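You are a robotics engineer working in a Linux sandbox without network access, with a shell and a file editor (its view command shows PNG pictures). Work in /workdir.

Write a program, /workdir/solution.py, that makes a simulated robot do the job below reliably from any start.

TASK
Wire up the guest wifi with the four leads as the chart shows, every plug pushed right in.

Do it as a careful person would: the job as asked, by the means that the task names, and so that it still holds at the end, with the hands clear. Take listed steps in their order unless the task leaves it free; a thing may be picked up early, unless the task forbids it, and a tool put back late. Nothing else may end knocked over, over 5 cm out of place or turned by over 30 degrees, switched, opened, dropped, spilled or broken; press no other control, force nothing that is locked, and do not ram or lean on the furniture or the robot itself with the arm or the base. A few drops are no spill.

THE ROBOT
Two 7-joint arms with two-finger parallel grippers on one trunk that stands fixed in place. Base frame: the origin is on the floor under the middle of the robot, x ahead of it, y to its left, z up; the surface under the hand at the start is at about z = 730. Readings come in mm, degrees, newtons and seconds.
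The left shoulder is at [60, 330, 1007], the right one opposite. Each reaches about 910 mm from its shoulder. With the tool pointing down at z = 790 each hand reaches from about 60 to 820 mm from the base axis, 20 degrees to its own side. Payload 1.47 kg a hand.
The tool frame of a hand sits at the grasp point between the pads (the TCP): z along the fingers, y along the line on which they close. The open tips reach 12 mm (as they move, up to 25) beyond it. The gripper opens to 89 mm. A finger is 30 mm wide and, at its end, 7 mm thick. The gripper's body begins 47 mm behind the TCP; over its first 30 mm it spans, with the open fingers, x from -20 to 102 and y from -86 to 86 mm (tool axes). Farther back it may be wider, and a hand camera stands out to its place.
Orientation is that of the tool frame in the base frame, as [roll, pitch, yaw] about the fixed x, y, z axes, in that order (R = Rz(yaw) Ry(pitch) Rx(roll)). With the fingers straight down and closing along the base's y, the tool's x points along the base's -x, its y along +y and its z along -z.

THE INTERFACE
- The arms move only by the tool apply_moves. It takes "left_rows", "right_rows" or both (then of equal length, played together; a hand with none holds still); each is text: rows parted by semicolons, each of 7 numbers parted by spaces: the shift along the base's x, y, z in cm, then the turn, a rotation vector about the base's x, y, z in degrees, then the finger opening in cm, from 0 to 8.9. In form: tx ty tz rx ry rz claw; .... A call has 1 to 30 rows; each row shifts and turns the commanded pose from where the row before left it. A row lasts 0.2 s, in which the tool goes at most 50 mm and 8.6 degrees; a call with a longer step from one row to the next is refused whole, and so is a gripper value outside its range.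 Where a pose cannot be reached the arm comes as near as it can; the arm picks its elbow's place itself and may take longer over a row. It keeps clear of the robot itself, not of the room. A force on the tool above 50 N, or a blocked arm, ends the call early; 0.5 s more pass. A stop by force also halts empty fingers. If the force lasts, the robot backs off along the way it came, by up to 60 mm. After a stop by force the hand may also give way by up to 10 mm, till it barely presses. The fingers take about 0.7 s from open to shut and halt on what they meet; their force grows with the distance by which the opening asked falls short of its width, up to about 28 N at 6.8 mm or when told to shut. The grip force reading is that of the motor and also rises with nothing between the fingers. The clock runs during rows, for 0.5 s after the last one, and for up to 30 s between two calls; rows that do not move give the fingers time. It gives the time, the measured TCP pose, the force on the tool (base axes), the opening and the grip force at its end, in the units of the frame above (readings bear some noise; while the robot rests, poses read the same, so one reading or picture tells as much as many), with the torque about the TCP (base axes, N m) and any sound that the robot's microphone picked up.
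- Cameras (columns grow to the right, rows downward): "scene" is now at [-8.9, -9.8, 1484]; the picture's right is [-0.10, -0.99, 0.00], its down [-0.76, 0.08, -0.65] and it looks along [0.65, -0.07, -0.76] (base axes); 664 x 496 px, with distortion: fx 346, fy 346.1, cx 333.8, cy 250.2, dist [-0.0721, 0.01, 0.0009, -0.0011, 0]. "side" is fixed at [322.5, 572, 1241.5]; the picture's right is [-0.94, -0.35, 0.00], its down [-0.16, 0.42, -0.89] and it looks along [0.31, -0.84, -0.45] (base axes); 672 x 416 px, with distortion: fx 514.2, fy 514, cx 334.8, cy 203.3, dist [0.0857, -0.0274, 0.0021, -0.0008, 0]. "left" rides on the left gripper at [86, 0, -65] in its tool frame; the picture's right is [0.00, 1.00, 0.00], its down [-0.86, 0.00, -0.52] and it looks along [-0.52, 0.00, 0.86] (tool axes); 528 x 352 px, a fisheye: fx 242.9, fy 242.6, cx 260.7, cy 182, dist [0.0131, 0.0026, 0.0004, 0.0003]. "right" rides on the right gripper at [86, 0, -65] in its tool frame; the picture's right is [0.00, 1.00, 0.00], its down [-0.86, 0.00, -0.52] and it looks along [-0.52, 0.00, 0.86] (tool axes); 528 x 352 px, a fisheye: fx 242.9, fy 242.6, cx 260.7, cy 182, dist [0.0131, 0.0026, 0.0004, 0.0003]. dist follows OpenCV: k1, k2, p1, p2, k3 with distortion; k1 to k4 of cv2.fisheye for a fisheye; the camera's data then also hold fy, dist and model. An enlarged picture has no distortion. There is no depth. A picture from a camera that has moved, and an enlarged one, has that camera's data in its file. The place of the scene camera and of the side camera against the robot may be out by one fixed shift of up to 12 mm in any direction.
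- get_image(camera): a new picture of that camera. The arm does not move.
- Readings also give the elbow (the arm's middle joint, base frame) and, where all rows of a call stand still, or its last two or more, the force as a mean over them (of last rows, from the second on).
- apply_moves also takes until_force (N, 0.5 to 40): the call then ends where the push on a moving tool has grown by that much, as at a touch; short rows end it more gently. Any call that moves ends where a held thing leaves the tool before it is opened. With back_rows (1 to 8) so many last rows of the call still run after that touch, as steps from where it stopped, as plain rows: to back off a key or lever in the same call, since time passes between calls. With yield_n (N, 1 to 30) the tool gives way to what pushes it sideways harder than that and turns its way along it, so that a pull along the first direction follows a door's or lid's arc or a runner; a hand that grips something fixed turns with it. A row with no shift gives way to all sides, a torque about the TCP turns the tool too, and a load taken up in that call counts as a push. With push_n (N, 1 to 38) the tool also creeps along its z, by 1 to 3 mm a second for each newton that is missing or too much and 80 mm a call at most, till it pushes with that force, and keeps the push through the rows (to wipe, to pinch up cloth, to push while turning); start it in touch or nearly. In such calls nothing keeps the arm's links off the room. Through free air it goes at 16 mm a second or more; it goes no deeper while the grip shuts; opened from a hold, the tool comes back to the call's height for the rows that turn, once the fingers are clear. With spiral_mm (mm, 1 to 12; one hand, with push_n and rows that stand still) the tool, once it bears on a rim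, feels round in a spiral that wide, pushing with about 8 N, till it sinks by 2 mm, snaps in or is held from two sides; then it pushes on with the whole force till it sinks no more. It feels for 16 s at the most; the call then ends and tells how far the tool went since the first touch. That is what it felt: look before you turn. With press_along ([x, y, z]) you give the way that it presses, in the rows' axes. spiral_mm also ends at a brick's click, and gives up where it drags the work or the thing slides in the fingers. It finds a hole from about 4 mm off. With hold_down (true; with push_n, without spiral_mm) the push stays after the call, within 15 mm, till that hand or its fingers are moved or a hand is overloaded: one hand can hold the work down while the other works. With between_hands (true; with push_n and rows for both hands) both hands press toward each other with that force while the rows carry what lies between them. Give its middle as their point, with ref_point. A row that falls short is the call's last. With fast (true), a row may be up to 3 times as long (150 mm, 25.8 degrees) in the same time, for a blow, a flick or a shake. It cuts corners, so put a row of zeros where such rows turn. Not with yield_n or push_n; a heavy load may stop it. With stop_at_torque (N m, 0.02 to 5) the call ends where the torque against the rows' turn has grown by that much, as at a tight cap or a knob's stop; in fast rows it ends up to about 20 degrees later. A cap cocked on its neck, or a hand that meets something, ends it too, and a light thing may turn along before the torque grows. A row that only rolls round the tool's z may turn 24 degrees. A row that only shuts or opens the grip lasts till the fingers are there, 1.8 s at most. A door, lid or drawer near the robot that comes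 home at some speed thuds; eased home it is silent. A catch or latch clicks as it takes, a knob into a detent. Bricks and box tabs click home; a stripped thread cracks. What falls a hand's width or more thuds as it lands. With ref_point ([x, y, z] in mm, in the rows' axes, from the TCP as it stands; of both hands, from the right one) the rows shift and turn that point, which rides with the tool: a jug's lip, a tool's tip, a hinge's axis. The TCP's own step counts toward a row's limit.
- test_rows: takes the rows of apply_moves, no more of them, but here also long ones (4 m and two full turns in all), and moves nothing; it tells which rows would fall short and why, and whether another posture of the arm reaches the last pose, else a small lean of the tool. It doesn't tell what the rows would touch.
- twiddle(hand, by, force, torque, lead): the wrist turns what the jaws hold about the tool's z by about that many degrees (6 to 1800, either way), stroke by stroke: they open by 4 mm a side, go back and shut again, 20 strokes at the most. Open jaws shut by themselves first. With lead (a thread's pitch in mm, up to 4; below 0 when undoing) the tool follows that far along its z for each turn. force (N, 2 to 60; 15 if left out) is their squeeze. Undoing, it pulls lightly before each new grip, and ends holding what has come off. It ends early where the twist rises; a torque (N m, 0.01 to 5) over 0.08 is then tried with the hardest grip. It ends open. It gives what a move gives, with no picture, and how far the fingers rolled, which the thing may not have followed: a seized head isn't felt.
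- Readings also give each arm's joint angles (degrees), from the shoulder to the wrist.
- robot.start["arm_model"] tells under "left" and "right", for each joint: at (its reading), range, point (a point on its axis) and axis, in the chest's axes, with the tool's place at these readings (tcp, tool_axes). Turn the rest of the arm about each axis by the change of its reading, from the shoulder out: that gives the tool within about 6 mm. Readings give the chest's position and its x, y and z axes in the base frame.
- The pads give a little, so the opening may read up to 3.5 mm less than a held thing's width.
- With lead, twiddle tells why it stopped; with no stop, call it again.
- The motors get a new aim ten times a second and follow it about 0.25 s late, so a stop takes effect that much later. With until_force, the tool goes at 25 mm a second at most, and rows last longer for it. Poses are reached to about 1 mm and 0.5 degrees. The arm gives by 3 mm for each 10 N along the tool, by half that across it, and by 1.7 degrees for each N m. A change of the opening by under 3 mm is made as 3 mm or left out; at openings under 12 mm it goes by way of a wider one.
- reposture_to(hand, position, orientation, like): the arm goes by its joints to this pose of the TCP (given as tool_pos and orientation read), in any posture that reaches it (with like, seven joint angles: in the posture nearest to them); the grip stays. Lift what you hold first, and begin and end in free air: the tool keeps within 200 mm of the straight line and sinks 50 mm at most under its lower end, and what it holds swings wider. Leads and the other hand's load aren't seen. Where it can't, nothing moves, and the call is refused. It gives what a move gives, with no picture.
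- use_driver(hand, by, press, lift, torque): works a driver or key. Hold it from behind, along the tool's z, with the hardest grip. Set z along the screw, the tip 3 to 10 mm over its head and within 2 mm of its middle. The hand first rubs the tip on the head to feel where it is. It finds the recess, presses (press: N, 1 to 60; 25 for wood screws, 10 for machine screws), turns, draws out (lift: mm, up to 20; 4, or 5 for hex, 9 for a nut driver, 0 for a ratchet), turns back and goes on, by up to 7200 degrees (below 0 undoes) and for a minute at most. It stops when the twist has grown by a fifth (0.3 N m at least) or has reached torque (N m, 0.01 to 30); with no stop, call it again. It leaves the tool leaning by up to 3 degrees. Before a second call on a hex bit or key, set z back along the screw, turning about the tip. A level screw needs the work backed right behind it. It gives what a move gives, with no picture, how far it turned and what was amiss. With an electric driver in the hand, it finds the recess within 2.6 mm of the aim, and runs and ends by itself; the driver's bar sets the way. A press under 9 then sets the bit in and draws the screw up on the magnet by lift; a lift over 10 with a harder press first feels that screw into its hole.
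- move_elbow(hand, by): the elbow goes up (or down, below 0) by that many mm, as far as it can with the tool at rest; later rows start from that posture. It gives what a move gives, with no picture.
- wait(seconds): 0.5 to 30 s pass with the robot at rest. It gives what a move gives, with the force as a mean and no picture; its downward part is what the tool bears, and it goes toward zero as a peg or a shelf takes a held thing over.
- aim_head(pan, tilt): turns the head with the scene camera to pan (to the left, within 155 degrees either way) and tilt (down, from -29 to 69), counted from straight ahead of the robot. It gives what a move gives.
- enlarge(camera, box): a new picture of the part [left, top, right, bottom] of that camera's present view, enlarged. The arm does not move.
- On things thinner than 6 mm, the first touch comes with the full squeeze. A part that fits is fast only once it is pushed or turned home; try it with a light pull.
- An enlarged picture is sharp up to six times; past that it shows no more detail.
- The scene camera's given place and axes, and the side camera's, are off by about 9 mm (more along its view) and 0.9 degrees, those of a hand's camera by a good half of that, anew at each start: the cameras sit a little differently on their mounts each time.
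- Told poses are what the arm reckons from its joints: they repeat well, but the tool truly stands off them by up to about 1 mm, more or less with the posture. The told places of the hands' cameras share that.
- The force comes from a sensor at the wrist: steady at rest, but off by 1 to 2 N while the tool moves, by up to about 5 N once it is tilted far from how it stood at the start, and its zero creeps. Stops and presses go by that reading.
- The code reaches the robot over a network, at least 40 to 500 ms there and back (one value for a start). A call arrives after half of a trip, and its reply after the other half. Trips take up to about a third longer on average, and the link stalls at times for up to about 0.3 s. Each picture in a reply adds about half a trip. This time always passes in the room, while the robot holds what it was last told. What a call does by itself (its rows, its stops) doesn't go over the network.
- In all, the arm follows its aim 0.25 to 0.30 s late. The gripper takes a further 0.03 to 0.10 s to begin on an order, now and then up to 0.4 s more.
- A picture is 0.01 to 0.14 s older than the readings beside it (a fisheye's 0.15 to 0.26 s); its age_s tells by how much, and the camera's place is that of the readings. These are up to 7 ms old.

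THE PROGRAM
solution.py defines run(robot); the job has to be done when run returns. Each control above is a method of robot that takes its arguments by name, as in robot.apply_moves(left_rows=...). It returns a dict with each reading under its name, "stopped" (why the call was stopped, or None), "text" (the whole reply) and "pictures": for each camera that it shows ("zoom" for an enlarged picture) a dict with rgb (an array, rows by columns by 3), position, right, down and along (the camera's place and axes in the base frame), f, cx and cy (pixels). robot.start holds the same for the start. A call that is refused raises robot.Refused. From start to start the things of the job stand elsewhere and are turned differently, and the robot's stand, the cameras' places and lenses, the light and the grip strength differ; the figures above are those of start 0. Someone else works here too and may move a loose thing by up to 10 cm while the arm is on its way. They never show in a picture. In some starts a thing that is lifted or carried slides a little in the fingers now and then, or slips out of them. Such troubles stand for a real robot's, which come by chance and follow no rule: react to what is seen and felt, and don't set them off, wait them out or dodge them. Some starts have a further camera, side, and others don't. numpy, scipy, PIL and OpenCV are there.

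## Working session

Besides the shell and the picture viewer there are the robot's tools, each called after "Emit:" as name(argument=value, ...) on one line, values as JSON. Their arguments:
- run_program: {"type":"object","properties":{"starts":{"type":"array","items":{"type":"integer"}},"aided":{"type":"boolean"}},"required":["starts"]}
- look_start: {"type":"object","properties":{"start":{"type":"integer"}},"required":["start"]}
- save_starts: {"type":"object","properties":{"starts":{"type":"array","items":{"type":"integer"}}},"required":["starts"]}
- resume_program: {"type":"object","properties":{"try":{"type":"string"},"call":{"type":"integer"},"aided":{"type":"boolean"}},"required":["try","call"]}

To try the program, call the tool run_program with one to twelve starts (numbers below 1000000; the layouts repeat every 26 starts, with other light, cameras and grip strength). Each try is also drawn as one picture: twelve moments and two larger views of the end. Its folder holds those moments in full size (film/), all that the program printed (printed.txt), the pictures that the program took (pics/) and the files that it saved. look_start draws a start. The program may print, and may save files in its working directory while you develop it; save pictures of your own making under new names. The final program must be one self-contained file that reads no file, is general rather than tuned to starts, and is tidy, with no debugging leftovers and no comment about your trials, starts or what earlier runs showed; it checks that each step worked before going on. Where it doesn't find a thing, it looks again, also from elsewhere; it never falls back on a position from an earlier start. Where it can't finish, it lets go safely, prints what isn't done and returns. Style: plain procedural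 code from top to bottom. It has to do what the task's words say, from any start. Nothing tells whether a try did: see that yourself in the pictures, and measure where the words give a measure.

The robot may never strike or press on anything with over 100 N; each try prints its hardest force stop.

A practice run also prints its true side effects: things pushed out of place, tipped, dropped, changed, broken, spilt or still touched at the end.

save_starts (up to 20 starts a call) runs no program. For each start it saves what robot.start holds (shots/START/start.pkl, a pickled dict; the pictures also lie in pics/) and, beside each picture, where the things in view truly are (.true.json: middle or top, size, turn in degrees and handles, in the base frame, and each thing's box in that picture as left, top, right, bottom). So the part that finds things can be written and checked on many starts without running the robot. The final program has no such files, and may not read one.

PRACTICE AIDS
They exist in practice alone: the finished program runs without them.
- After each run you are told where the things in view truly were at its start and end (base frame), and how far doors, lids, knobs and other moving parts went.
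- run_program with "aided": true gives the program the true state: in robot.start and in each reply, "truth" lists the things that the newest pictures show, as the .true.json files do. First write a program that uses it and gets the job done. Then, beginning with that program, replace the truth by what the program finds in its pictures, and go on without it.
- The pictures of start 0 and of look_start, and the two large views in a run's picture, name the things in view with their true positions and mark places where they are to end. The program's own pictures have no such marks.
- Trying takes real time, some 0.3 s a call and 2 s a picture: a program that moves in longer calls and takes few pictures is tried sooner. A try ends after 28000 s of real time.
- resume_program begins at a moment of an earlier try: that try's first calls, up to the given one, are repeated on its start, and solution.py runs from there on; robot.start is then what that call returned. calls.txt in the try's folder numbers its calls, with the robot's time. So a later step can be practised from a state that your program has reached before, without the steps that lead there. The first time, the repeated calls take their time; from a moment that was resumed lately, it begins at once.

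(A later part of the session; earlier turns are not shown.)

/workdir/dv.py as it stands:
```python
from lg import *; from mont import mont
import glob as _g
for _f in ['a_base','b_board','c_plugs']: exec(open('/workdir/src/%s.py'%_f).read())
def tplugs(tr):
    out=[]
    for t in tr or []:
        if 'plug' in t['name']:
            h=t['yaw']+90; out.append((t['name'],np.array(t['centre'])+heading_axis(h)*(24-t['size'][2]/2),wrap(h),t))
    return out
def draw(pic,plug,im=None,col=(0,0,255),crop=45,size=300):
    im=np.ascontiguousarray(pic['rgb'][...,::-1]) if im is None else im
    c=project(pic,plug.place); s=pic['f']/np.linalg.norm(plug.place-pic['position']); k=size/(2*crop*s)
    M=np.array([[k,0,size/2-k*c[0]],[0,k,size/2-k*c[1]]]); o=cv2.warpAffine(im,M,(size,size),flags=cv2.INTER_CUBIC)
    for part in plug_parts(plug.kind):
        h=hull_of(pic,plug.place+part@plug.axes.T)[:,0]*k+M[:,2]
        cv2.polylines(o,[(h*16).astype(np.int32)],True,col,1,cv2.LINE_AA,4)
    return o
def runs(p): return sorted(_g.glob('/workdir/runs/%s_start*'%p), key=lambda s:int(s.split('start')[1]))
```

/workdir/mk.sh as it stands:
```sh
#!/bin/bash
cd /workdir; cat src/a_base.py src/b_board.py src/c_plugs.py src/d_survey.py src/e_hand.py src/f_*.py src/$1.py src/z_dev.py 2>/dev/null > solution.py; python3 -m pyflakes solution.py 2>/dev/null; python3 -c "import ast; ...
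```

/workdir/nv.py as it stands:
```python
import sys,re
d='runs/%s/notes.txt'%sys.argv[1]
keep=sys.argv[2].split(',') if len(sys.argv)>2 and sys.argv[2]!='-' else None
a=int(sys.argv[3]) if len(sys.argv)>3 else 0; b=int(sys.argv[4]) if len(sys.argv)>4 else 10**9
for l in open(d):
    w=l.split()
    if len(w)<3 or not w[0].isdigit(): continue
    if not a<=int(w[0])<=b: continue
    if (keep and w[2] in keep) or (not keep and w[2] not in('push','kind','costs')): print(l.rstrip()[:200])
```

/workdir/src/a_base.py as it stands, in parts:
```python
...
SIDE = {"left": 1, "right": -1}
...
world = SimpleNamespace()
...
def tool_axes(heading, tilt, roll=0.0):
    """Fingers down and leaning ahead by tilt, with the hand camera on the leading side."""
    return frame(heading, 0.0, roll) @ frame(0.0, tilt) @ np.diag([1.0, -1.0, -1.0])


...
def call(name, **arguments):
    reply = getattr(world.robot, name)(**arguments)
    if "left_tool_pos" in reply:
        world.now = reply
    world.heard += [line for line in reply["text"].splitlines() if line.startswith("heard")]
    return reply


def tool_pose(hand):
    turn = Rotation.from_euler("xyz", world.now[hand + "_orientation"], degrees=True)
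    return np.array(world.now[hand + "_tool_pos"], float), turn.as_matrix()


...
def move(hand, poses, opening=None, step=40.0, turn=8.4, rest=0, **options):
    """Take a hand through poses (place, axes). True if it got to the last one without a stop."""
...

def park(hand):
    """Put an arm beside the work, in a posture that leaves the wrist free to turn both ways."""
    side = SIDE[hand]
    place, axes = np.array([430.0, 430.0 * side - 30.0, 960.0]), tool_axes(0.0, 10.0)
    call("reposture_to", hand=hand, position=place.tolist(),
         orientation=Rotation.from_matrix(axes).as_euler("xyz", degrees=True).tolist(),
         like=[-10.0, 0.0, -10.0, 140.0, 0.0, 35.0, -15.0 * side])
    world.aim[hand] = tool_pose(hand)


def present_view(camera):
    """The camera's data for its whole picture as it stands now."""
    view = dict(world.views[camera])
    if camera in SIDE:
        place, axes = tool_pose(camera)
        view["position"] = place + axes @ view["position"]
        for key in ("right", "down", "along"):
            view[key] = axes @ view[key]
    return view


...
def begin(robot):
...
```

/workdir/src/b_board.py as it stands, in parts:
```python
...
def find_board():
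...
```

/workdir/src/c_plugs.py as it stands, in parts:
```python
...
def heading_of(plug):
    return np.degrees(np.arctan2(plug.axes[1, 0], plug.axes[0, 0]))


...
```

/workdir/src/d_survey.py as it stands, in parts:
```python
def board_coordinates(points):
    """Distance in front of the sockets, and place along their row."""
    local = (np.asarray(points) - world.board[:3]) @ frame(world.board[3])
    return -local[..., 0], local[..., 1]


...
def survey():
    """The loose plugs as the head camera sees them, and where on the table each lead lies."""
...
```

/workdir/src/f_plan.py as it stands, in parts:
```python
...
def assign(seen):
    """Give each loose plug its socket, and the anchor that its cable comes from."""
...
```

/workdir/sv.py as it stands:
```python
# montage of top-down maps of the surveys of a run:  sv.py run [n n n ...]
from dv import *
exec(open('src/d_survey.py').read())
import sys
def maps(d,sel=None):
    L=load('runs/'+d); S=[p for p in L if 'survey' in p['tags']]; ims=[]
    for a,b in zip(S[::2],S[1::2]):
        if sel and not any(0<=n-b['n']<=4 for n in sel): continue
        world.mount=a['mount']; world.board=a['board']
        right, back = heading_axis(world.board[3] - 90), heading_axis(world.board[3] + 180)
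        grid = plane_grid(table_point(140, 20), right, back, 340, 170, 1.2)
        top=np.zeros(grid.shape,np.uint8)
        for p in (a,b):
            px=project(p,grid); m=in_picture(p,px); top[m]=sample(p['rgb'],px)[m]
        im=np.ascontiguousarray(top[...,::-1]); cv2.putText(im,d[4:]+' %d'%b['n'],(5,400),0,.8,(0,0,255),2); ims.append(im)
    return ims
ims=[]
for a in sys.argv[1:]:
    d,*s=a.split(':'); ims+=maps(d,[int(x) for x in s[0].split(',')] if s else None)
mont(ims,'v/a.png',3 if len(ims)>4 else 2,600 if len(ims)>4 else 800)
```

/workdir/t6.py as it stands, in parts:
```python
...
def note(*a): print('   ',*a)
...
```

View /workdir/v/a.png

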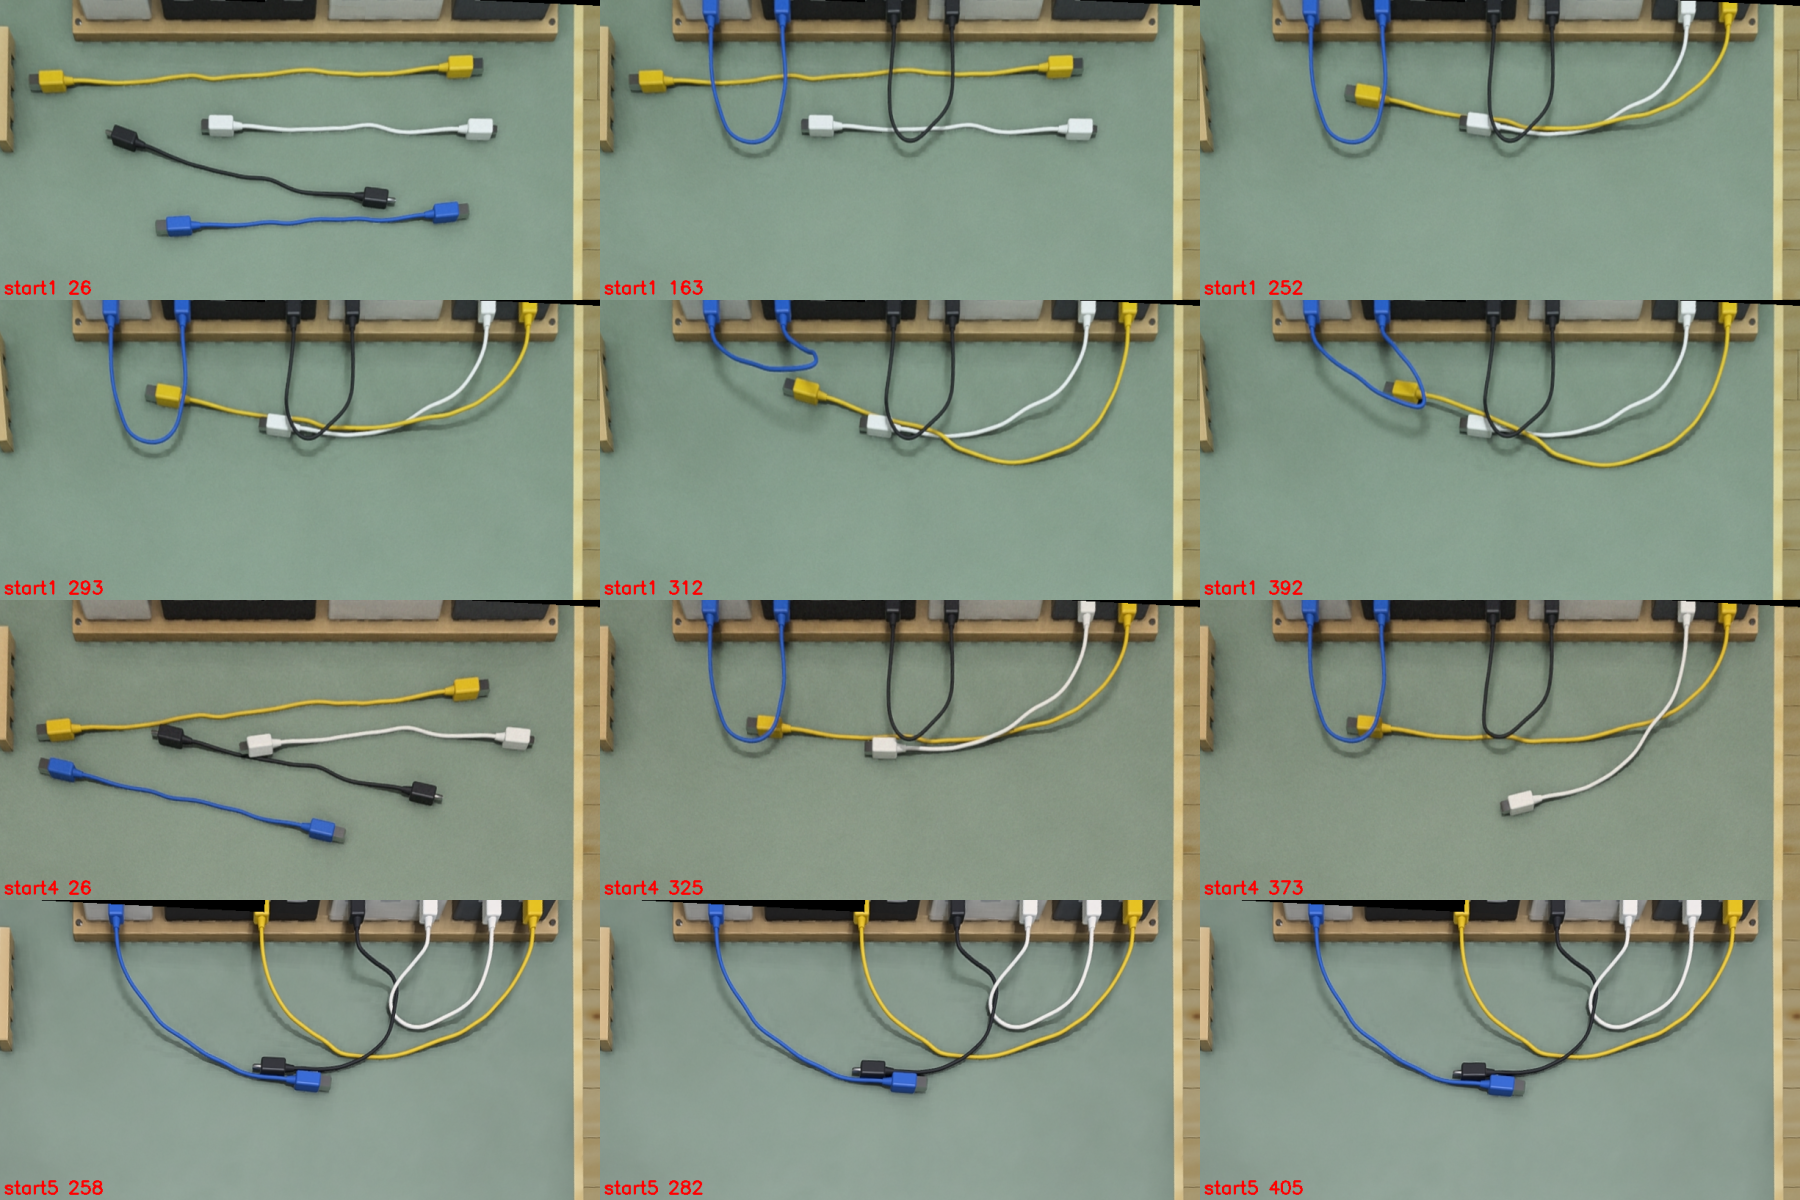

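```bash
cd /workdir && python3 nv.py 014_start6 - 335 392; ls runs/014_start6; grep -n -i "stop" runs/014_start6/calls.txt | cut -c1-260 | tail -22; sed -n 20,26p runs/014_start2/calls.txt | cut -c1-250
```

```text
335 624 CHOSE right yellow 3 in 73.85 25 0 0 [128.0 114.0] 104.98
337 632 inspect yellow network [0.3 1.2 -0.3] 84.59 0.82
343 644 touch [1.1 -0.2 5.4] [0.0 -1.0 1.8]
345 648 closed 16.40 28.00 [1.8 -0.5 7.2] [2.3 -1.3 1.7]
346 648 inhand [2.6 1.5 13.2] 0.83
347 656 carried False stopped in row 14 (right hand): the force on the tool changed by as mu [-0.5 2.7 0.9] 2.70 (64.20 55.50 -34.00 73.70 20.20 37.00 26.90)
353 664 SURVEY 12 ((3 (94 162) 75))
354 664 CHOSE left yellow 3 aside 74.59 0 0 0 [116.0 114.0] 103.06
356 669 inspect yellow network [10.2 -1.1 -0.0] 60.30 0.54
360 680 touch [0.1 0.0 0.2] [0.0 0.0 -0.2]
362 684 closed 16.00 28.00 [0.0 0.1 1.2] [0.2 -0.2 -0.2]
363 690 carried False stopped in row 9 (left hand): the force on the tool changed by as much [1.8 1.9 -1.1] 16.00 (-6.60 30.70 25.70 104.20 -17.50 49.10 128.40)
365 695 down [601.1 177.2 1.6]
371 702 SURVEY 13 ((3 (110 120) 66))
372 702 short right 3 65.56 25 8 right hand would fall short: row 8 (row 8: the arm would meet the other arm; short by 53.0 mm and 1.0 degrees; no clear posture reaches the last pose
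373 702 CHOSE left yellow 3 in 65.56 10 0 0 [92.0 102.0] 99.47
377 708 SURVEY 14 ((3 (110 120) 64))
378 708 short right 3 63.71 15 7 right hand would fall short: row 3, 4, 5 (row 3: the arm would meet the other arm; short by 37.0 mm and 4.0 degrees; another posture of the arm reache
379 708 short right 3 63.71 15 7 right hand would fall short: row 3, 4, 5 (row 3: the arm would meet the other arm; short by 39.0 mm and 7.0 degrees; another posture of the arm reache
380 708 short right 3 63.71 15 7 right hand would fall short: row 3, 4, 5 (row 3: the arm would meet the other arm; short by 40.0 mm and 10.0 degrees; another posture of the arm reach
381 708 CHOSE left yellow 3 aside 63.71 0 0 0 [92.0 102.0] 99.47
385 716 SURVEY 15 ((3 (110 120) 65))
386 716 short right 3 64.84 25 8 right hand would fall short: row 7, 8 (row 7: the arm would meet the other arm; short by 15.0 mm and 16.0 degrees; no clear posture reaches the last p
387 716 CHOSE left yellow 3 in 64.84 10 0 0 [92.0 102.0] 99.47
391 724 SURVEY 16 ((3 (110 120) 64))
392 724 CHOSE right yellow 3 aside 64.07 15 0 0 [116.0 102.0] 103.52
calls.txt
film
film.png
log.pkl
notes.txt
pics
printed.txt
solution.py
20 37.4 s apply_moves
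21 37.8 s enlarge
22 40.4 s apply_moves
23 40.8 s enlarge
```

```bash
cd /workdir && python3 sv.py 014_start6:239,305,335,354,373,381 014_start9:297,355 014_start10:196,237,252,352
```

```text
(no output)
```

View /workdir/v/a.png

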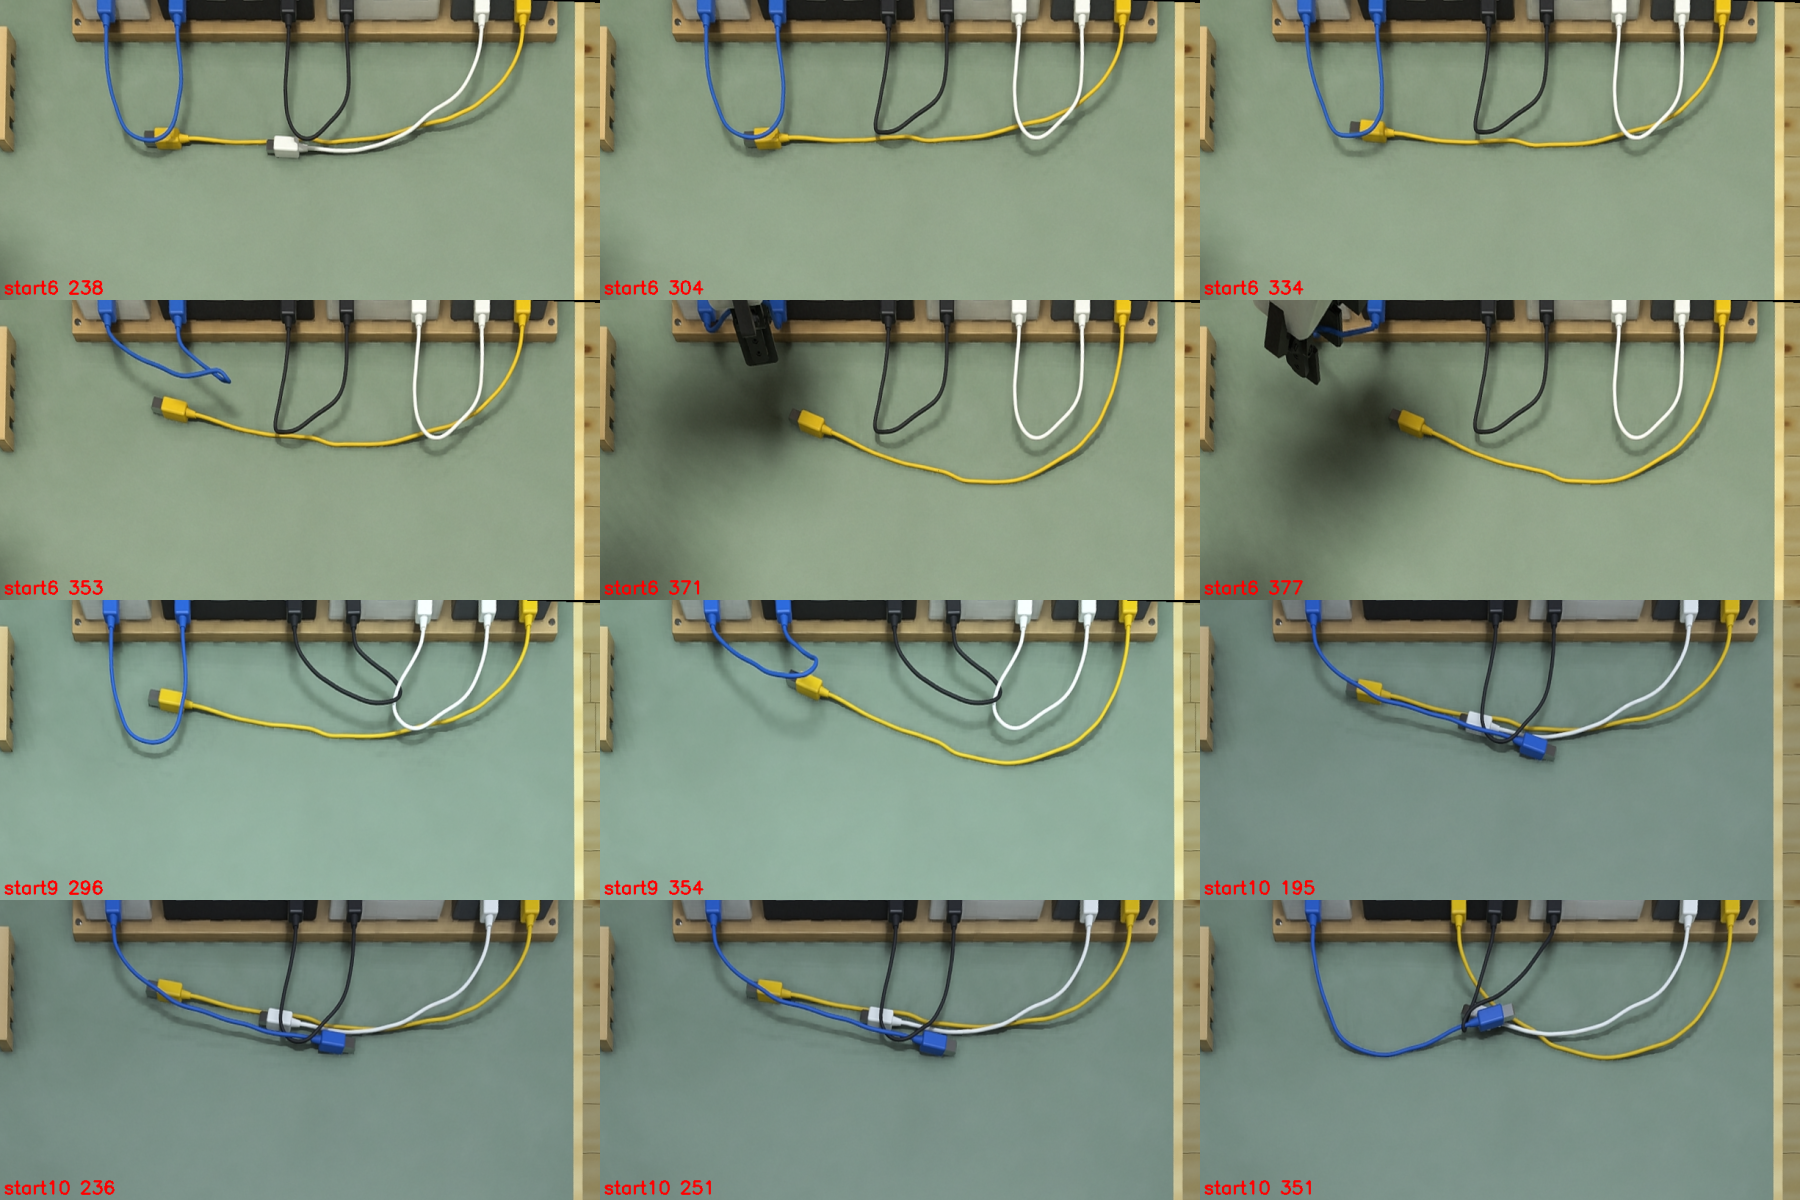

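```bash
cd /workdir && python3 - <<'EOF'
s=open('src/a_base.py').read()
a=s.index('def park(hand):'); b=s.index('def present_view')
s=s[:a]+'''def park(hand):
    """Put an arm beside the work, in a posture that leaves the wrist free to turn both ways."""
    side = SIDE[hand]
    place, axes = np.array([430.0, 430.0 * side - 30.0, 960.0]), tool_axes(0.0, 10.0)
    posture = [-10.0, 0.0, -10.0, 140.0, 0.0, 35.0, -15.0 * side]
    for _ in range(2):
        try:
            call("reposture_to", hand=hand, position=place.tolist(), like=posture,
                 orientation=Rotation.from_matrix(axes).as_euler("xyz", degrees=True).tolist())
            break
        except world.robot.Refused:
            move(hand, [(place, axes)])
    world.aim[hand] = tool_pose(hand)


'''+s[b:]
open('src/a_base.py','w').write(s)
EOF
cat > src/m_survey.py <<'EOF'


def run(robot):
    begin(robot)
    find_board()
    world.seated, world.tries = set(), Counter()
    loose = assign(survey())
    note("SURVEY", 0, [(p.index, np.round(board_coordinates(p.place)).astype(int).tolist(), round(heading_of(p))) for p in loose], world.crossings)
EOF
./mk.sh m_survey
```

```text
(no output)
```

Emit:
run_program(starts=[13,14,15,16,17,18,19,20,21,22,23,24])

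```text
start 13: the program ran to its end; ended at 43 s after 26 calls; force stops 0; side effects: none; picture: runs/015_start13/film.png
truly, at the start (base frame, mm): blue lead middle [472.0, -8.0, 733.0]; blue network plug middle [474.0, 145.0, 737.0], turned -1.0 degrees; blue network plug middle [467.0, -162.0, 737.0], turned 179.0 degrees; black lead middle [572.0, -65.0, 733.0]; black round plug middle [569.0, 81.0, 737.0], turned 1.0 degrees; black round plug middle [572.0, -212.0, 737.0], turned -179.0 degrees; white lead middle [614.0, -161.0, 733.0]; white usb plug middle [617.0, -15.0, 737.0], turned 1.0 degrees; white small usb plug middle [601.0, -306.0, 737.0], turned 175.0 degrees; yellow lead middle [632.0, -21.0, 733.0]; yellow network plug middle [606.0, 211.0, 737.0], turned 6.0 degrees; yellow network plug middle [654.0, -253.0, 737.0], turned -174.0 degrees; short pale slat middle [640.0, 311.0, 740.0], turned -1.0 degrees; short red slat middle [650.0, 357.0, 740.0], turned 0.0 degrees; short pale slat middle [645.0, 403.0, 740.0], turned 1.0 degrees
truly, at the end (base frame, mm): blue lead middle [472.0, -8.0, 733.0]; blue network plug middle [474.0, 145.0, 737.0], turned -1.0 degrees; blue network plug middle [467.0, -162.0, 737.0], turned 179.0 degrees; black lead middle [572.0, -65.0, 733.0]; black round plug middle [569.0, 81.0, 737.0], turned 1.0 degrees; black round plug middle [572.0, -212.0, 737.0], turned -179.0 degrees; white lead middle [614.0, -161.0, 733.0]; white usb plug middle [617.0, -15.0, 737.0], turned 1.0 degrees; white small usb plug middle [601.0, -306.0, 737.0], turned 175.0 degrees; yellow lead middle [632.0, -21.0, 733.0]; yellow network plug middle [606.0, 211.0, 737.0], turned 6.0 degrees; yellow network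 plug middle [654.0, -253.0, 737.0], turned -174.0 degrees; short red slat middle [528.0, 520.0, 740.0], turned -90.0 degrees; short pale slat middle [645.0, 403.0, 740.0], turned 1.0 degrees; short red slat middle [650.0, 357.0, 740.0], turned 0.0 degrees; short pale slat middle [640.0, 311.0, 740.0], turned -1.0 degrees

start 14: the program ran to its end; ended at 37 s after 26 calls; force stops 0; side effects: none; picture: runs/015_start14/film.png
truly, at the start (base frame, mm): blue lead middle [434.0, -21.0, 733.0]; blue network plug middle [445.0, 132.0, 737.0], turned -5.0 degrees; blue network plug middle [419.0, -174.0, 737.0], turned 175.0 degrees; black lead middle [515.0, -54.0, 733.0]; black round plug middle [553.0, 88.0, 737.0], turned -16.0 degrees; black round plug middle [473.0, -195.0, 737.0], turned 164.0 degrees; white lead middle [528.0, -167.0, 733.0]; white usb plug middle [545.0, -21.0, 737.0], turned -7.0 degrees; white small usb plug middle [508.0, -311.0, 737.0], turned 173.0 degrees; yellow lead middle [607.0, -68.0, 733.0]; yellow network plug middle [615.0, 165.0, 737.0], turned -2.0 degrees; yellow network plug middle [596.0, -301.0, 737.0], turned 178.0 degrees; short pale slat middle [590.0, 261.0, 740.0], turned -1.0 degrees; short red slat middle [600.0, 307.0, 740.0], turned 0.0 degrees; short pale slat middle [595.0, 353.0, 740.0], turned 1.0 degrees; short red slat middle [478.0, 470.0, 740.0], turned -90.0 degrees
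truly, at the end (base frame, mm): blue lead middle [434.0, -21.0, 733.0]; blue network plug middle [445.0, 132.0, 737.0], turned -5.0 degrees; blue network plug middle [419.0, -174.0, 737.0], turned 175.0 degrees; black lead middle [515.0, -54.0, 733.0]; black round plug middle [553.0, 88.0, 737.0], turned -16.0 degrees; black round plug middle [473.0, -195.0, 737.0], turned 164.0 degrees; white lead middle [528.0, -167.0, 733.0]; white usb plug middle [545.0, -21.0, 737.0], turned -7.0 degrees; white small usb plug middle [508.0, -311.0, 737.0], turned 173.0 degrees; yellow lead middle [607.0, -68.0, 733.0]; yellow network plug middle [615.0, 165.0, 737.0], turned -2.0 degrees; yellow network plug middle [596.0, -301.0, 737.0], turned 178.0 degrees; short red slat middle [478.0, 470.0, 740.0], turned -90.0 degrees; short pale slat middle [595.0, 353.0, 740.0], turned 1.0 degrees; pot stand frame middle [600.0, 490.0, 740.0], turned -90.0 degrees; short red slat middle [600.0, 307.0, 740.0], turned 0.0 degrees

start 15: the program ran to its end; ended at 42 s after 26 calls; force stops 0; side effects: none; picture: runs/015_start15/film.png
truly, at the start (base frame, mm): blue lead middle [510.0, -40.0, 733.0]; blue network plug middle [529.0, 112.0, 737.0], turned -8.0 degrees; blue network plug middle [488.0, -192.0, 737.0], turned 172.0 degrees; black lead middle [564.0, -48.0, 733.0]; black round plug middle [563.0, 98.0, 737.0], turned 0.0 degrees; black round plug middle [561.0, -195.0, 737.0], turned 180.0 degrees; white lead middle [615.0, 26.0, 735.0]; white usb plug middle [620.0, 173.0, 737.0], turned -1.0 degrees; white small usb plug middle [605.0, -119.0, 737.0], turned 178.0 degrees; yellow lead middle [614.0, 45.0, 733.0]; yellow network plug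 middle [570.0, 273.0, 737.0], turned 5.0 degrees; yellow network plug middle [653.0, -183.0, 737.0], turned -178.0 degrees; short pale slat middle [640.0, 361.0, 740.0], turned -1.0 degrees; short red slat middle [650.0, 407.0, 740.0], turned 0.0 degrees
truly, at the end (base frame, mm): blue lead middle [510.0, -40.0, 733.0]; blue network plug middle [529.0, 112.0, 737.0], turned -8.0 degrees; blue network plug middle [488.0, -192.0, 737.0], turned 172.0 degrees; black lead middle [564.0, -48.0, 733.0]; black round plug middle [563.0, 98.0, 737.0], turned 0.0 degrees; black round plug middle [561.0, -195.0, 737.0], turned 180.0 degrees; white lead middle [615.0, 26.0, 735.0]; white usb plug middle [620.0, 173.0, 737.0], turned -1.0 degrees; white small usb plug middle [605.0, -119.0, 737.0], turned 178.0 degrees; yellow lead middle [614.0, 45.0, 733.0]; yellow network plug middle [570.0, 273.0, 737.0], turned 5.0 degrees; yellow network plug middle [653.0, -183.0, 737.0], turned -178.0 degrees; short red slat middle [528.0, 570.0, 740.0], turned -90.0 degrees; short pale slat middle [640.0, 361.0, 740.0], turned -1.0 degrees; short red slat middle [650.0, 407.0, 740.0], turned 0.0 degrees; short pale slat middle [645.0, 453.0, 740.0], turned 1.0 degrees

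start 16: the program ran to its end; ended at 42 s after 26 calls; force stops 0; side effects: none; picture: runs/015_start16/film.png
truly, at the start (base frame, mm): blue lead middle [498.0, 28.0, 733.0]; blue network plug middle [500.0, 182.0, 737.0], turned -1.0 degrees; blue network plug middle [493.0, -125.0, 737.0], turned 179.0 degrees; black lead middle [528.0, -53.0, 733.0]; black round plug middle [548.0, 92.0, 737.0], turned -8.0 degrees; black round plug middle [505.0, -198.0, 737.0], turned 172.0 degrees; white lead middle [608.0, -41.0, 733.0]; white usb plug middle [613.0, 105.0, 737.0], turned -3.0 degrees; white small usb plug middle [601.0, -186.0, 737.0], turned 177.0 degrees; yellow lead middle [635.0, 70.0, 733.0]; yellow network plug middle [608.0, 302.0, 737.0], turned 6.0 degrees; yellow network plug middle [659.0, -162.0, 737.0], turned -174.0 degrees; short pale slat middle [640.0, 361.0, 740.0], turned -1.0 degrees
truly, at the end (base frame, mm): blue lead middle [498.0, 28.0, 733.0]; blue network plug middle [500.0, 182.0, 737.0], turned -1.0 degrees; blue network plug middle [493.0, -125.0, 737.0], turned 179.0 degrees; black lead middle [528.0, -53.0, 733.0]; black round plug middle [548.0, 92.0, 737.0], turned -8.0 degrees; black round plug middle [505.0, -198.0, 737.0], turned 172.0 degrees; white lead middle [608.0, -41.0, 733.0]; white usb plug middle [613.0, 105.0, 737.0], turned -3.0 degrees; white small usb plug middle [601.0, -186.0, 737.0], turned 177.0 degrees; yellow lead middle [635.0, 70.0, 733.0]; yellow network plug middle [608.0, 302.0, 737.0], turned 6.0 degrees; yellow network plug middle [659.0, -162.0, 737.0], turned -174.0 degrees; short red slat middle [528.0, 570.0, 740.0], turned -90.0 degrees; short pale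 slat middle [640.0, 361.0, 740.0], turned -1.0 degrees; short red slat middle [650.0, 407.0, 740.0], turned 0.0 degrees; short pale slat middle [645.0, 453.0, 740.0], turned 1.0 degrees

start 17: the program ran to its end; ended at 50 s after 26 calls; force stops 0; side effects: none; picture: runs/015_start17/film.png
truly, at the start (base frame, mm): blue lead middle [466.0, -86.0, 733.0]; blue network plug middle [472.0, 67.0, 737.0], turned -3.0 degrees; blue network plug middle [456.0, -239.0, 737.0], turned 177.0 degrees; black lead middle [509.0, -70.0, 733.0]; black round plug middle [510.0, 76.0, 737.0], turned -1.0 degrees; black round plug middle [505.0, -217.0, 737.0], turned 179.0 degrees; white lead middle [522.0, -232.0, 733.0]; white usb plug middle [551.0, -88.0, 737.0], turned -11.0 degrees; white small usb plug middle [488.0, -373.0, 737.0], turned 167.0 degrees; yellow lead middle [568.0, -152.0, 733.0]; yellow network plug middle [549.0, 80.0, 737.0], turned 7.0 degrees; yellow network plug middle [572.0, -385.0, 737.0], turned -177.0 degrees; short pale slat middle [590.0, 211.0, 740.0], turned -1.0 degrees; short red slat middle [600.0, 257.0, 740.0], turned 0.0 degrees; short pale slat middle [595.0, 303.0, 740.0], turned 1.0 degrees; short red slat middle [478.0, 420.0, 740.0], turned -90.0 degrees
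truly, at the end (base frame, mm): blue lead middle [466.0, -86.0, 733.0]; blue network plug middle [472.0, 67.0, 737.0], turned -3.0 degrees; blue network plug middle [456.0, -239.0, 737.0], turned 177.0 degrees; black lead middle [509.0, -70.0, 733.0]; black round plug middle [510.0, 76.0, 737.0], turned -1.0 degrees; black round plug middle [505.0, -217.0, 737.0], turned 179.0 degrees; white lead middle [522.0, -232.0, 733.0]; white usb plug middle [551.0, -88.0, 737.0], turned -11.0 degrees; white small usb plug middle [488.0, -373.0, 737.0], turned 167.0 degrees; yellow lead middle [568.0, -152.0, 733.0]; yellow network plug middle [549.0, 80.0, 737.0], turned 7.0 degrees; yellow network plug middle [572.0, -385.0, 737.0], turned -177.0 degrees; short red slat middle [478.0, 420.0, 740.0], turned -90.0 degrees; pot stand frame middle [600.0, 440.0, 740.0], turned -90.0 degrees; short pale slat middle [595.0, 303.0, 740.0], turned 1.0 degrees; short red slat middle [600.0, 257.0, 740.0], turned 0.0 degrees

start 18: the program ran to its end; ended at 44 s after 26 calls; force stops 0; side effects: none; picture: runs/015_start18/film.png
truly, at the start (base frame, mm): blue lead middle [450.0, 24.0, 733.0]; blue network plug middle [504.0, 167.0, 737.0], turned -21.0 degrees; blue network plug middle [393.0, -119.0, 737.0], turned 159.0 degrees; black lead middle [516.0, -94.0, 733.0]; black round plug middle [523.0, 53.0, 737.0], turned -3.0 degrees; black round plug middle [507.0, -240.0, 737.0], turned 177.0 degrees; white lead middle [583.0, -126.0, 733.0]; white usb plug middle [585.0, 20.0, 737.0], turned -1.0 degrees; white small usb plug middle [572.0, -271.0, 737.0], turned 172.0 degrees; yellow lead middle [557.0, -119.0, 733.0]; yellow network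 plug middle [568.0, 114.0, 737.0], turned 0.0 degrees; yellow network plug middle [553.0, -350.0, 737.0], turned -169.0 degrees; short pale slat middle [590.0, 261.0, 740.0], turned -1.0 degrees; short red slat middle [600.0, 307.0, 740.0], turned 0.0 degrees; short pale slat middle [595.0, 353.0, 740.0], turned 1.0 degrees
truly, at the end (base frame, mm): blue lead middle [450.0, 24.0, 733.0]; blue network plug middle [504.0, 167.0, 737.0], turned -21.0 degrees; blue network plug middle [393.0, -119.0, 737.0], turned 159.0 degrees; black lead middle [516.0, -94.0, 733.0]; black round plug middle [523.0, 53.0, 737.0], turned -3.0 degrees; black round plug middle [507.0, -240.0, 737.0], turned 177.0 degrees; white lead middle [583.0, -126.0, 733.0]; white usb plug middle [585.0, 20.0, 737.0], turned -1.0 degrees; white small usb plug middle [572.0, -271.0, 737.0], turned 172.0 degrees; yellow lead middle [557.0, -119.0, 733.0]; yellow network plug middle [568.0, 114.0, 737.0], turned 0.0 degrees; yellow network plug middle [553.0, -350.0, 737.0], turned -169.0 degrees; short red slat middle [478.0, 470.0, 740.0], turned -90.0 degrees; short pale slat middle [595.0, 353.0, 740.0], turned 1.0 degrees; pot stand frame middle [600.0, 490.0, 740.0], turned -90.0 degrees; short red slat middle [600.0, 307.0, 740.0], turned 0.0 degrees

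start 19: the program ran to its end; ended at 39 s after 26 calls; force stops 0; side effects: none; picture: runs/015_start19/film.png
truly, at the start (base frame, mm): blue lead middle [551.0, 83.0, 733.0]; blue network plug middle [598.0, 230.0, 737.0], turned -18.0 degrees; blue network plug middle [502.0, -62.0, 737.0], turned 162.0 degrees; black lead middle [629.0, 16.0, 733.0]; black round plug middle [622.0, 162.0, 737.0], turned 2.0 degrees; black round plug middle [634.0, -131.0, 737.0], turned -178.0 degrees; white lead middle [579.0, -95.0, 733.0]; white usb plug middle [587.0, 51.0, 737.0], turned -4.0 degrees; white small usb plug middle [568.0, -240.0, 737.0], turned 176.0 degrees; yellow lead middle [660.0, 34.0, 733.0]; yellow network plug middle [672.0, 268.0, 737.0], turned -3.0 degrees; yellow network plug middle [645.0, -198.0, 737.0], turned 177.0 degrees
truly, at the end (base frame, mm): blue lead middle [551.0, 83.0, 733.0]; blue network plug middle [598.0, 230.0, 737.0], turned -18.0 degrees; blue network plug middle [502.0, -62.0, 737.0], turned 162.0 degrees; black lead middle [629.0, 16.0, 733.0]; black round plug middle [622.0, 162.0, 737.0], turned 2.0 degrees; black round plug middle [634.0, -131.0, 737.0], turned -178.0 degrees; white lead middle [579.0, -95.0, 733.0]; white usb plug middle [587.0, 51.0, 737.0], turned -4.0 degrees; white small usb plug middle [568.0, -240.0, 737.0], turned 176.0 degrees; yellow lead middle [660.0, 34.0, 733.0]; yellow network plug middle [672.0, 268.0, 737.0], turned -3.0 degrees; yellow network plug middle [645.0, -198.0, 737.0], turned 177.0 degrees; short red slat middle [528.0, 570.0, 740.0], turned -90.0 degrees; short pale slat middle [640.0, 361.0, 740.0], turned -1.0 degrees; short red slat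 middle [650.0, 407.0, 740.0], turned 0.0 degrees; short pale slat middle [645.0, 453.0, 740.0], turned 1.0 degrees

start 20: the program ran to its end; ended at 40 s after 26 calls; force stops 0; side effects: none; picture: runs/015_start20/film.png
truly, at the start (base frame, mm): blue lead middle [445.0, 37.0, 733.0]; blue network plug middle [481.0, 186.0, 737.0], turned -14.0 degrees; blue network plug middle [406.0, -112.0, 737.0], turned 166.0 degrees; black lead middle [583.0, -43.0, 733.0]; black round plug middle [584.0, 104.0, 737.0], turned 2.0 degrees; black round plug middle [578.0, -190.0, 737.0], turned 179.0 degrees; white lead middle [540.0, -112.0, 733.0]; white usb plug middle [569.0, 31.0, 737.0], turned -11.0 degrees; white small usb plug middle [506.0, -253.0, 737.0], turned 167.0 degrees; yellow lead middle [612.0, -24.0, 733.0]; yellow network plug middle [600.0, 210.0, 737.0], turned 2.0 degrees; yellow network plug middle [619.0, -257.0, 737.0], turned -178.0 degrees
truly, at the end (base frame, mm): blue lead middle [445.0, 37.0, 733.0]; blue network plug middle [481.0, 186.0, 737.0], turned -14.0 degrees; blue network plug middle [406.0, -112.0, 737.0], turned 166.0 degrees; black lead middle [583.0, -43.0, 733.0]; black round plug middle [584.0, 104.0, 737.0], turned 2.0 degrees; black round plug middle [578.0, -190.0, 737.0], turned 179.0 degrees; white lead middle [540.0, -112.0, 733.0]; white usb plug middle [569.0, 31.0, 737.0], turned -11.0 degrees; white small usb plug middle [506.0, -253.0, 737.0], turned 167.0 degrees; yellow lead middle [612.0, -24.0, 733.0]; yellow network plug middle [600.0, 210.0, 737.0], turned 2.0 degrees; yellow network plug middle [619.0, -257.0, 737.0], turned -178.0 degrees; short red slat middle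 [478.0, 520.0, 740.0], turned -90.0 degrees; short pale slat middle [595.0, 403.0, 740.0], turned 1.0 degrees; short red slat middle [600.0, 357.0, 740.0], turned 0.0 degrees; short pale slat middle [590.0, 311.0, 740.0], turned -1.0 degrees

start 21: the program ran to its end; ended at 39 s after 26 calls; force stops 0; side effects: none; picture: runs/015_start21/film.png
truly, at the start (base frame, mm): blue lead middle [506.0, 75.0, 733.0]; blue network plug middle [491.0, 228.0, 737.0], turned 5.0 degrees; blue network plug middle [519.0, -78.0, 737.0], turned -175.0 degrees; black lead middle [601.0, 47.0, 733.0]; black round plug middle [614.0, 193.0, 737.0], turned -3.0 degrees; black round plug middle [582.0, -99.0, 737.0], turned 174.0 degrees; white lead middle [567.0, -60.0, 733.0]; white usb plug middle [591.0, 85.0, 737.0], turned -10.0 degrees; white small usb plug middle [549.0, -204.0, 737.0], turned 176.0 degrees; yellow lead middle [632.0, -3.0, 733.0]; yellow network plug middle [671.0, 228.0, 737.0], turned -10.0 degrees; yellow network plug middle [590.0, -232.0, 737.0], turned 170.0 degrees
truly, at the end (base frame, mm): blue lead middle [506.0, 75.0, 733.0]; blue network plug middle [491.0, 228.0, 737.0], turned 5.0 degrees; blue network plug middle [519.0, -78.0, 737.0], turned -175.0 degrees; black lead middle [601.0, 47.0, 733.0]; black round plug middle [614.0, 193.0, 737.0], turned -3.0 degrees; black round plug middle [582.0, -99.0, 737.0], turned 174.0 degrees; white lead middle [567.0, -60.0, 733.0]; white usb plug middle [591.0, 85.0, 737.0], turned -10.0 degrees; white small usb plug middle [549.0, -204.0, 737.0], turned 176.0 degrees; yellow lead middle [632.0, -3.0, 733.0]; yellow network plug middle [671.0, 228.0, 737.0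], turned -10.0 degrees; yellow network plug middle [590.0, -232.0, 737.0], turned 170.0 degrees; short red slat middle [528.0, 570.0, 740.0], turned -90.0 degrees; short pale slat middle [640.0, 361.0, 740.0], turned -1.0 degrees; short red slat middle [650.0, 407.0, 740.0], turned 0.0 degrees; short pale slat middle [645.0, 453.0, 740.0], turned 1.0 degrees

start 22: the program ran to its end; ended at 38 s after 26 calls; force stops 0; side effects: none; picture: runs/015_start22/film.png
truly, at the start (base frame, mm): blue lead middle [559.0, 37.0, 733.0]; blue network plug middle [617.0, 179.0, 737.0], turned -25.0 degrees; blue network plug middle [518.0, -111.0, 737.0], turned 170.0 degrees; black lead middle [563.0, -1.0, 735.0]; black round plug middle [551.0, 145.0, 737.0], turned 0.0 degrees; black round plug middle [576.0, -147.0, 737.0], turned -178.0 degrees; white lead middle [595.0, -186.0, 733.0]; white usb plug middle [618.0, -41.0, 737.0], turned -9.0 degrees; white small usb plug middle [570.0, -329.0, 737.0], turned 171.0 degrees; yellow lead middle [665.0, -63.0, 733.0]; yellow network plug middle [666.0, 171.0, 737.0], turned -1.0 degrees; yellow network plug middle [660.0, -296.0, 737.0], turned 179.0 degrees; short pale slat middle [640.0, 261.0, 740.0], turned -1.0 degrees; short red slat middle [650.0, 307.0, 740.0], turned 0.0 degrees; short pale slat middle [645.0, 353.0, 740.0], turned 1.0 degrees; short red slat middle [528.0, 470.0, 740.0], turned -90.0 degrees
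truly, at the end (base frame, mm): blue lead middle [559.0, 37.0, 733.0]; blue network plug middle [617.0, 179.0, 737.0], turned -25.0 degrees; blue network plug middle [518.0, -111.0, 737.0], turned 170.0 degrees; black lead middle [563.0, -1.0, 735.0]; black round plug middle [551.0, 145.0, 737.0], turned 0.0 degrees; black round plug middle [576.0, -147.0, 737.0], turned -178.0 degrees; white lead middle [595.0, -186.0, 733.0]; white usb plug middle [618.0, -41.0, 737.0], turned -9.0 degrees; white small usb plug middle [570.0, -329.0, 737.0], turned 171.0 degrees; yellow lead middle [665.0, -63.0, 733.0]; yellow network plug middle [666.0, 171.0, 737.0], turned -1.0 degrees; yellow network plug middle [660.0, -296.0, 737.0], turned 179.0 degrees; short red slat middle [528.0, 470.0, 740.0], turned -90.0 degrees; short pale slat middle [645.0, 353.0, 740.0], turned 1.0 degrees; pot stand frame middle [650.0, 490.0, 740.0], turned -90.0 degrees; short red slat middle [650.0, 307.0, 740.0], turned 0.0 degrees

start 23: the program ran to its end; ended at 43 s after 26 calls; force stops 0; side effects: none; picture: runs/015_start23/film.png
truly, at the start (base frame, mm): blue lead middle [436.0, 47.0, 733.0]; blue network plug middle [493.0, 189.0, 737.0], turned -22.0 degrees; blue network plug middle [376.0, -95.0, 737.0], turned 158.0 degrees; black lead middle [496.0, -52.0, 733.0]; black round plug middle [525.0, 92.0, 737.0], turned -12.0 degrees; black round plug middle [465.0, -195.0, 737.0], turned 168.0 degrees; white lead middle [538.0, -141.0, 733.0]; white usb plug middle [545.0, 5.0, 737.0], turned -3.0 degrees; white small usb plug middle [529.0, -286.0, 737.0], turned 177.0 degrees; yellow lead middle [587.0, 8.0, 733.0]; yellow network plug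 middle [572.0, 241.0, 737.0], turned 3.0 degrees; yellow network plug middle [598.0, -225.0, 737.0], turned -177.0 degrees
truly, at the end (base frame, mm): blue lead middle [436.0, 47.0, 733.0]; blue network plug middle [493.0, 189.0, 737.0], turned -22.0 degrees; blue network plug middle [376.0, -95.0, 737.0], turned 158.0 degrees; black lead middle [496.0, -52.0, 733.0]; black round plug middle [525.0, 92.0, 737.0], turned -12.0 degrees; black round plug middle [465.0, -195.0, 737.0], turned 168.0 degrees; white lead middle [538.0, -141.0, 733.0]; white usb plug middle [545.0, 5.0, 737.0], turned -3.0 degrees; white small usb plug middle [529.0, -286.0, 737.0], turned 177.0 degrees; yellow lead middle [587.0, 8.0, 733.0]; yellow network plug middle [572.0, 241.0, 737.0], turned 3.0 degrees; yellow network plug middle [598.0, -225.0, 737.0], turned -177.0 degrees; short red slat middle [478.0, 520.0, 740.0], turned -90.0 degrees; short pale slat middle [595.0, 403.0, 740.0], turned 1.0 degrees; short red slat middle [600.0, 357.0, 740.0], turned 0.0 degrees; short pale slat middle [590.0, 311.0, 740.0], turned -1.0 degrees

start 24: the program ran to its end; ended at 37 s after 26 calls; force stops 0; side effects: none; picture: runs/015_start24/film.png
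truly, at the start (base frame, mm): blue lead middle [495.0, -134.0, 733.0]; blue network plug middle [465.0, 17.0, 737.0], turned 11.0 degrees; blue network plug middle [522.0, -285.0, 737.0], turned -169.0 degrees; black lead middle [652.0, -94.0, 735.0]; black round plug middle [678.0, 50.0, 737.0], turned -9.0 degrees; black round plug middle [628.0, -239.0, 737.0], turned 176.0 degrees; white lead middle [556.0, -37.0, 733.0]; white usb plug middle [570.0, 109.0, 737.0], turned -6.0 degrees; white small usb plug middle [538.0, -181.0, 737.0], turned 174.0 degrees; yellow lead middle [654.0, -78.0, 733.0]; yellow network plug middle [632.0, 152.0, 737.0], turned -4.0 degrees; yellow network plug middle [675.0, -309.0, 737.0], turned 179.0 degrees; short pale slat middle [640.0, 261.0, 740.0], turned -1.0 degrees; short red slat middle [650.0, 307.0, 740.0], turned 0.0 degrees; short pale slat middle [645.0, 353.0, 740.0], turned 1.0 degrees
truly, at the end (base frame, mm): blue lead middle [495.0, -134.0, 733.0]; blue network plug middle [465.0, 17.0, 737.0], turned 11.0 degrees; blue network plug middle [522.0, -285.0, 737.0], turned -169.0 degrees; black lead middle [652.0, -94.0, 735.0]; black round plug middle [678.0, 50.0, 737.0], turned -9.0 degrees; black round plug middle [628.0, -239.0, 737.0], turned 176.0 degrees; white lead middle [556.0, -37.0, 733.0]; white usb plug middle [570.0, 109.0, 737.0], turned -6.0 degrees; white small usb plug middle [538.0, -181.0, 737.0], turned 174.0 degrees; yellow lead middle [654.0, -78.0, 733.0]; yellow network plug middle [632.0, 152.0, 737.0], turned -4.0 degrees; yellow network plug middle [675.0, -309.0, 737.0], turned 179.0 degrees; short red slat middle [528.0, 470.0, 740.0], turned -90.0 degrees; short pale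 slat middle [645.0, 353.0, 740.0], turned 1.0 degrees; pot stand frame middle [650.0, 490.0, 740.0], turned -90.0 degrees; short red slat middle [650.0, 307.0, 740.0], turned 0.0 degrees
```

```bash
cd /workdir && for i in 13 14 15 16 17 18 19 20 21 22 23 24; do echo $i $(grep -h board runs/015_start$i/notes.txt | cut -d' ' -f4-10) $(grep -h SURVEY runs/015_start$i/notes.txt | cut -d' ' -f5-); done; python3 sv.py $(for i in 13 14 15 16 17 18 19 20 21 22 23 24; do echo 015_start$i; done)
```

```text
13 [714.1 -43.0 775.8 -0.2] cost 10.70 132 ((0 (240 187) 88) (1 (247 -117) -91) (4 (146 125) 90) (5 (142 -168) -89) (7 (97 29) 91) (8 (113 -263) -92) (3 (108 252) 95) (9 (61 -207) -77)) set()
14 [664.0 -93.4 776.0 0.1] cost 7.50 134 ((0 (220 223) 84) (1 (245 -78) -94) (4 (112 180) 73) (5 (191 -100) -106) (7 (116 72) 75) (8 (157 -218) -97) (3 (49 256) 86) (9 (68 -205) -92)) set()
15 [714.6 7.0 776.0 0.1] cost 9.40 132 ((0 (185 104) 82) (1 (225 -197) -97) (4 (150 92) 90) (5 (153 -201) -90) (7 (93 166) 88) (8 (108 -127) -91) (3 (144 264) 96) (9 (62 -188) -79)) set()
16 [714.4 6.4 775.9 0.1] cost 5.90 132 ((0 (213 173) 89) (1 (220 -131) -90) (4 (166 85) 81) (5 (208 -205) -97) (7 (100 99) 86) (8 (113 -194) -92) (3 (106 293) 96) (9 (55 -166) -82)) set()
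17 [664.5 -143.5 775.9 -0.1] cost 12.00 134 ((0 (191 208) 87) (1 (207 -95) -93) (4 (154 219) 89) (5 (158 -74) -88) (7 (112 55) 77) (8 (175 -232) -102) (3 (114 221) 96) (9 (91 -239) -82)) set()
18 [664.5 -92.8 775.9 -0.0] cost 8.10 132 ((0 (161 258) 68) (1 (270 -25) -111) (4 (142 146) 87) (5 (157 -147) -86) (7 (79 114) 88) (8 (93 -179) -98) (3 (96 205) 88) (9 (111 -254) -74)) set()
19 [715.0 6.9 775.9 -0.1] cost 8.00 132 ((0 (116 221) 72) (1 (211 -68) -108) (4 (92 155) 92) (5 (80 -137) -87) (7 (127 45) 85) (8 (146 -248) -93) (3 (42 258) 83) (9 (69 -203) -92)) set()
20 [664.2 -43.3 776.0 0.0] cost 9.80 134 ((0 (183 228) 75) (1 (258 -66) -104) (4 (79 147) 89) (5 (87 -146) -91) (7 (95 76) 79) (8 (158 -211) -102) (3 (64 251) 91) (9 (45 -211) -86)) set()
21 [714.7 6.0 775.9 -0.1] cost 12.30 132 ((0 (224 218) 95) (1 (195 -83) -84) (4 (101 186) 88) (5 (133 -106) -96) (7 (120 77) 72) (8 (165 -212) -93) (3 (44 219) 77) (9 (124 -236) -99)) set()
22 [714.1 -92.8 776.0 0.2] cost 7.30 134 ((0 (97 270) 65) (1 (194 -17) -99) (4 (162 238) 90) (5 (138 -54) -87) (7 (96 52) 82) (8 (142 -238) -99) (3 (49 262) 88) (9 (54 -201) -83)) {('black', 'blue')}
23 [664.1 -42.7 776.0 0.0] cost 6.70 134 ((0 (172 230) 67) (1 (288 -50) -112) (4 (140 134) 77) (5 (200 -151) -101) (7 (119 49) 86) (8 (136 -243) -88) (3 (92 281) 92) (9 (66 -179) -77)) set()
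24 [714.1 -93.3 775.9 -0.0] cost 8.30 134 ((0 (248 108) 100) (1 (191 -190) -79) (4 (36 143) 81) (5 (86 -145) -102) (7 (140 202) 76) (8 (176 -90) -95) (3 (82 243) 84) (9 (39 -213) -85)) set()
```

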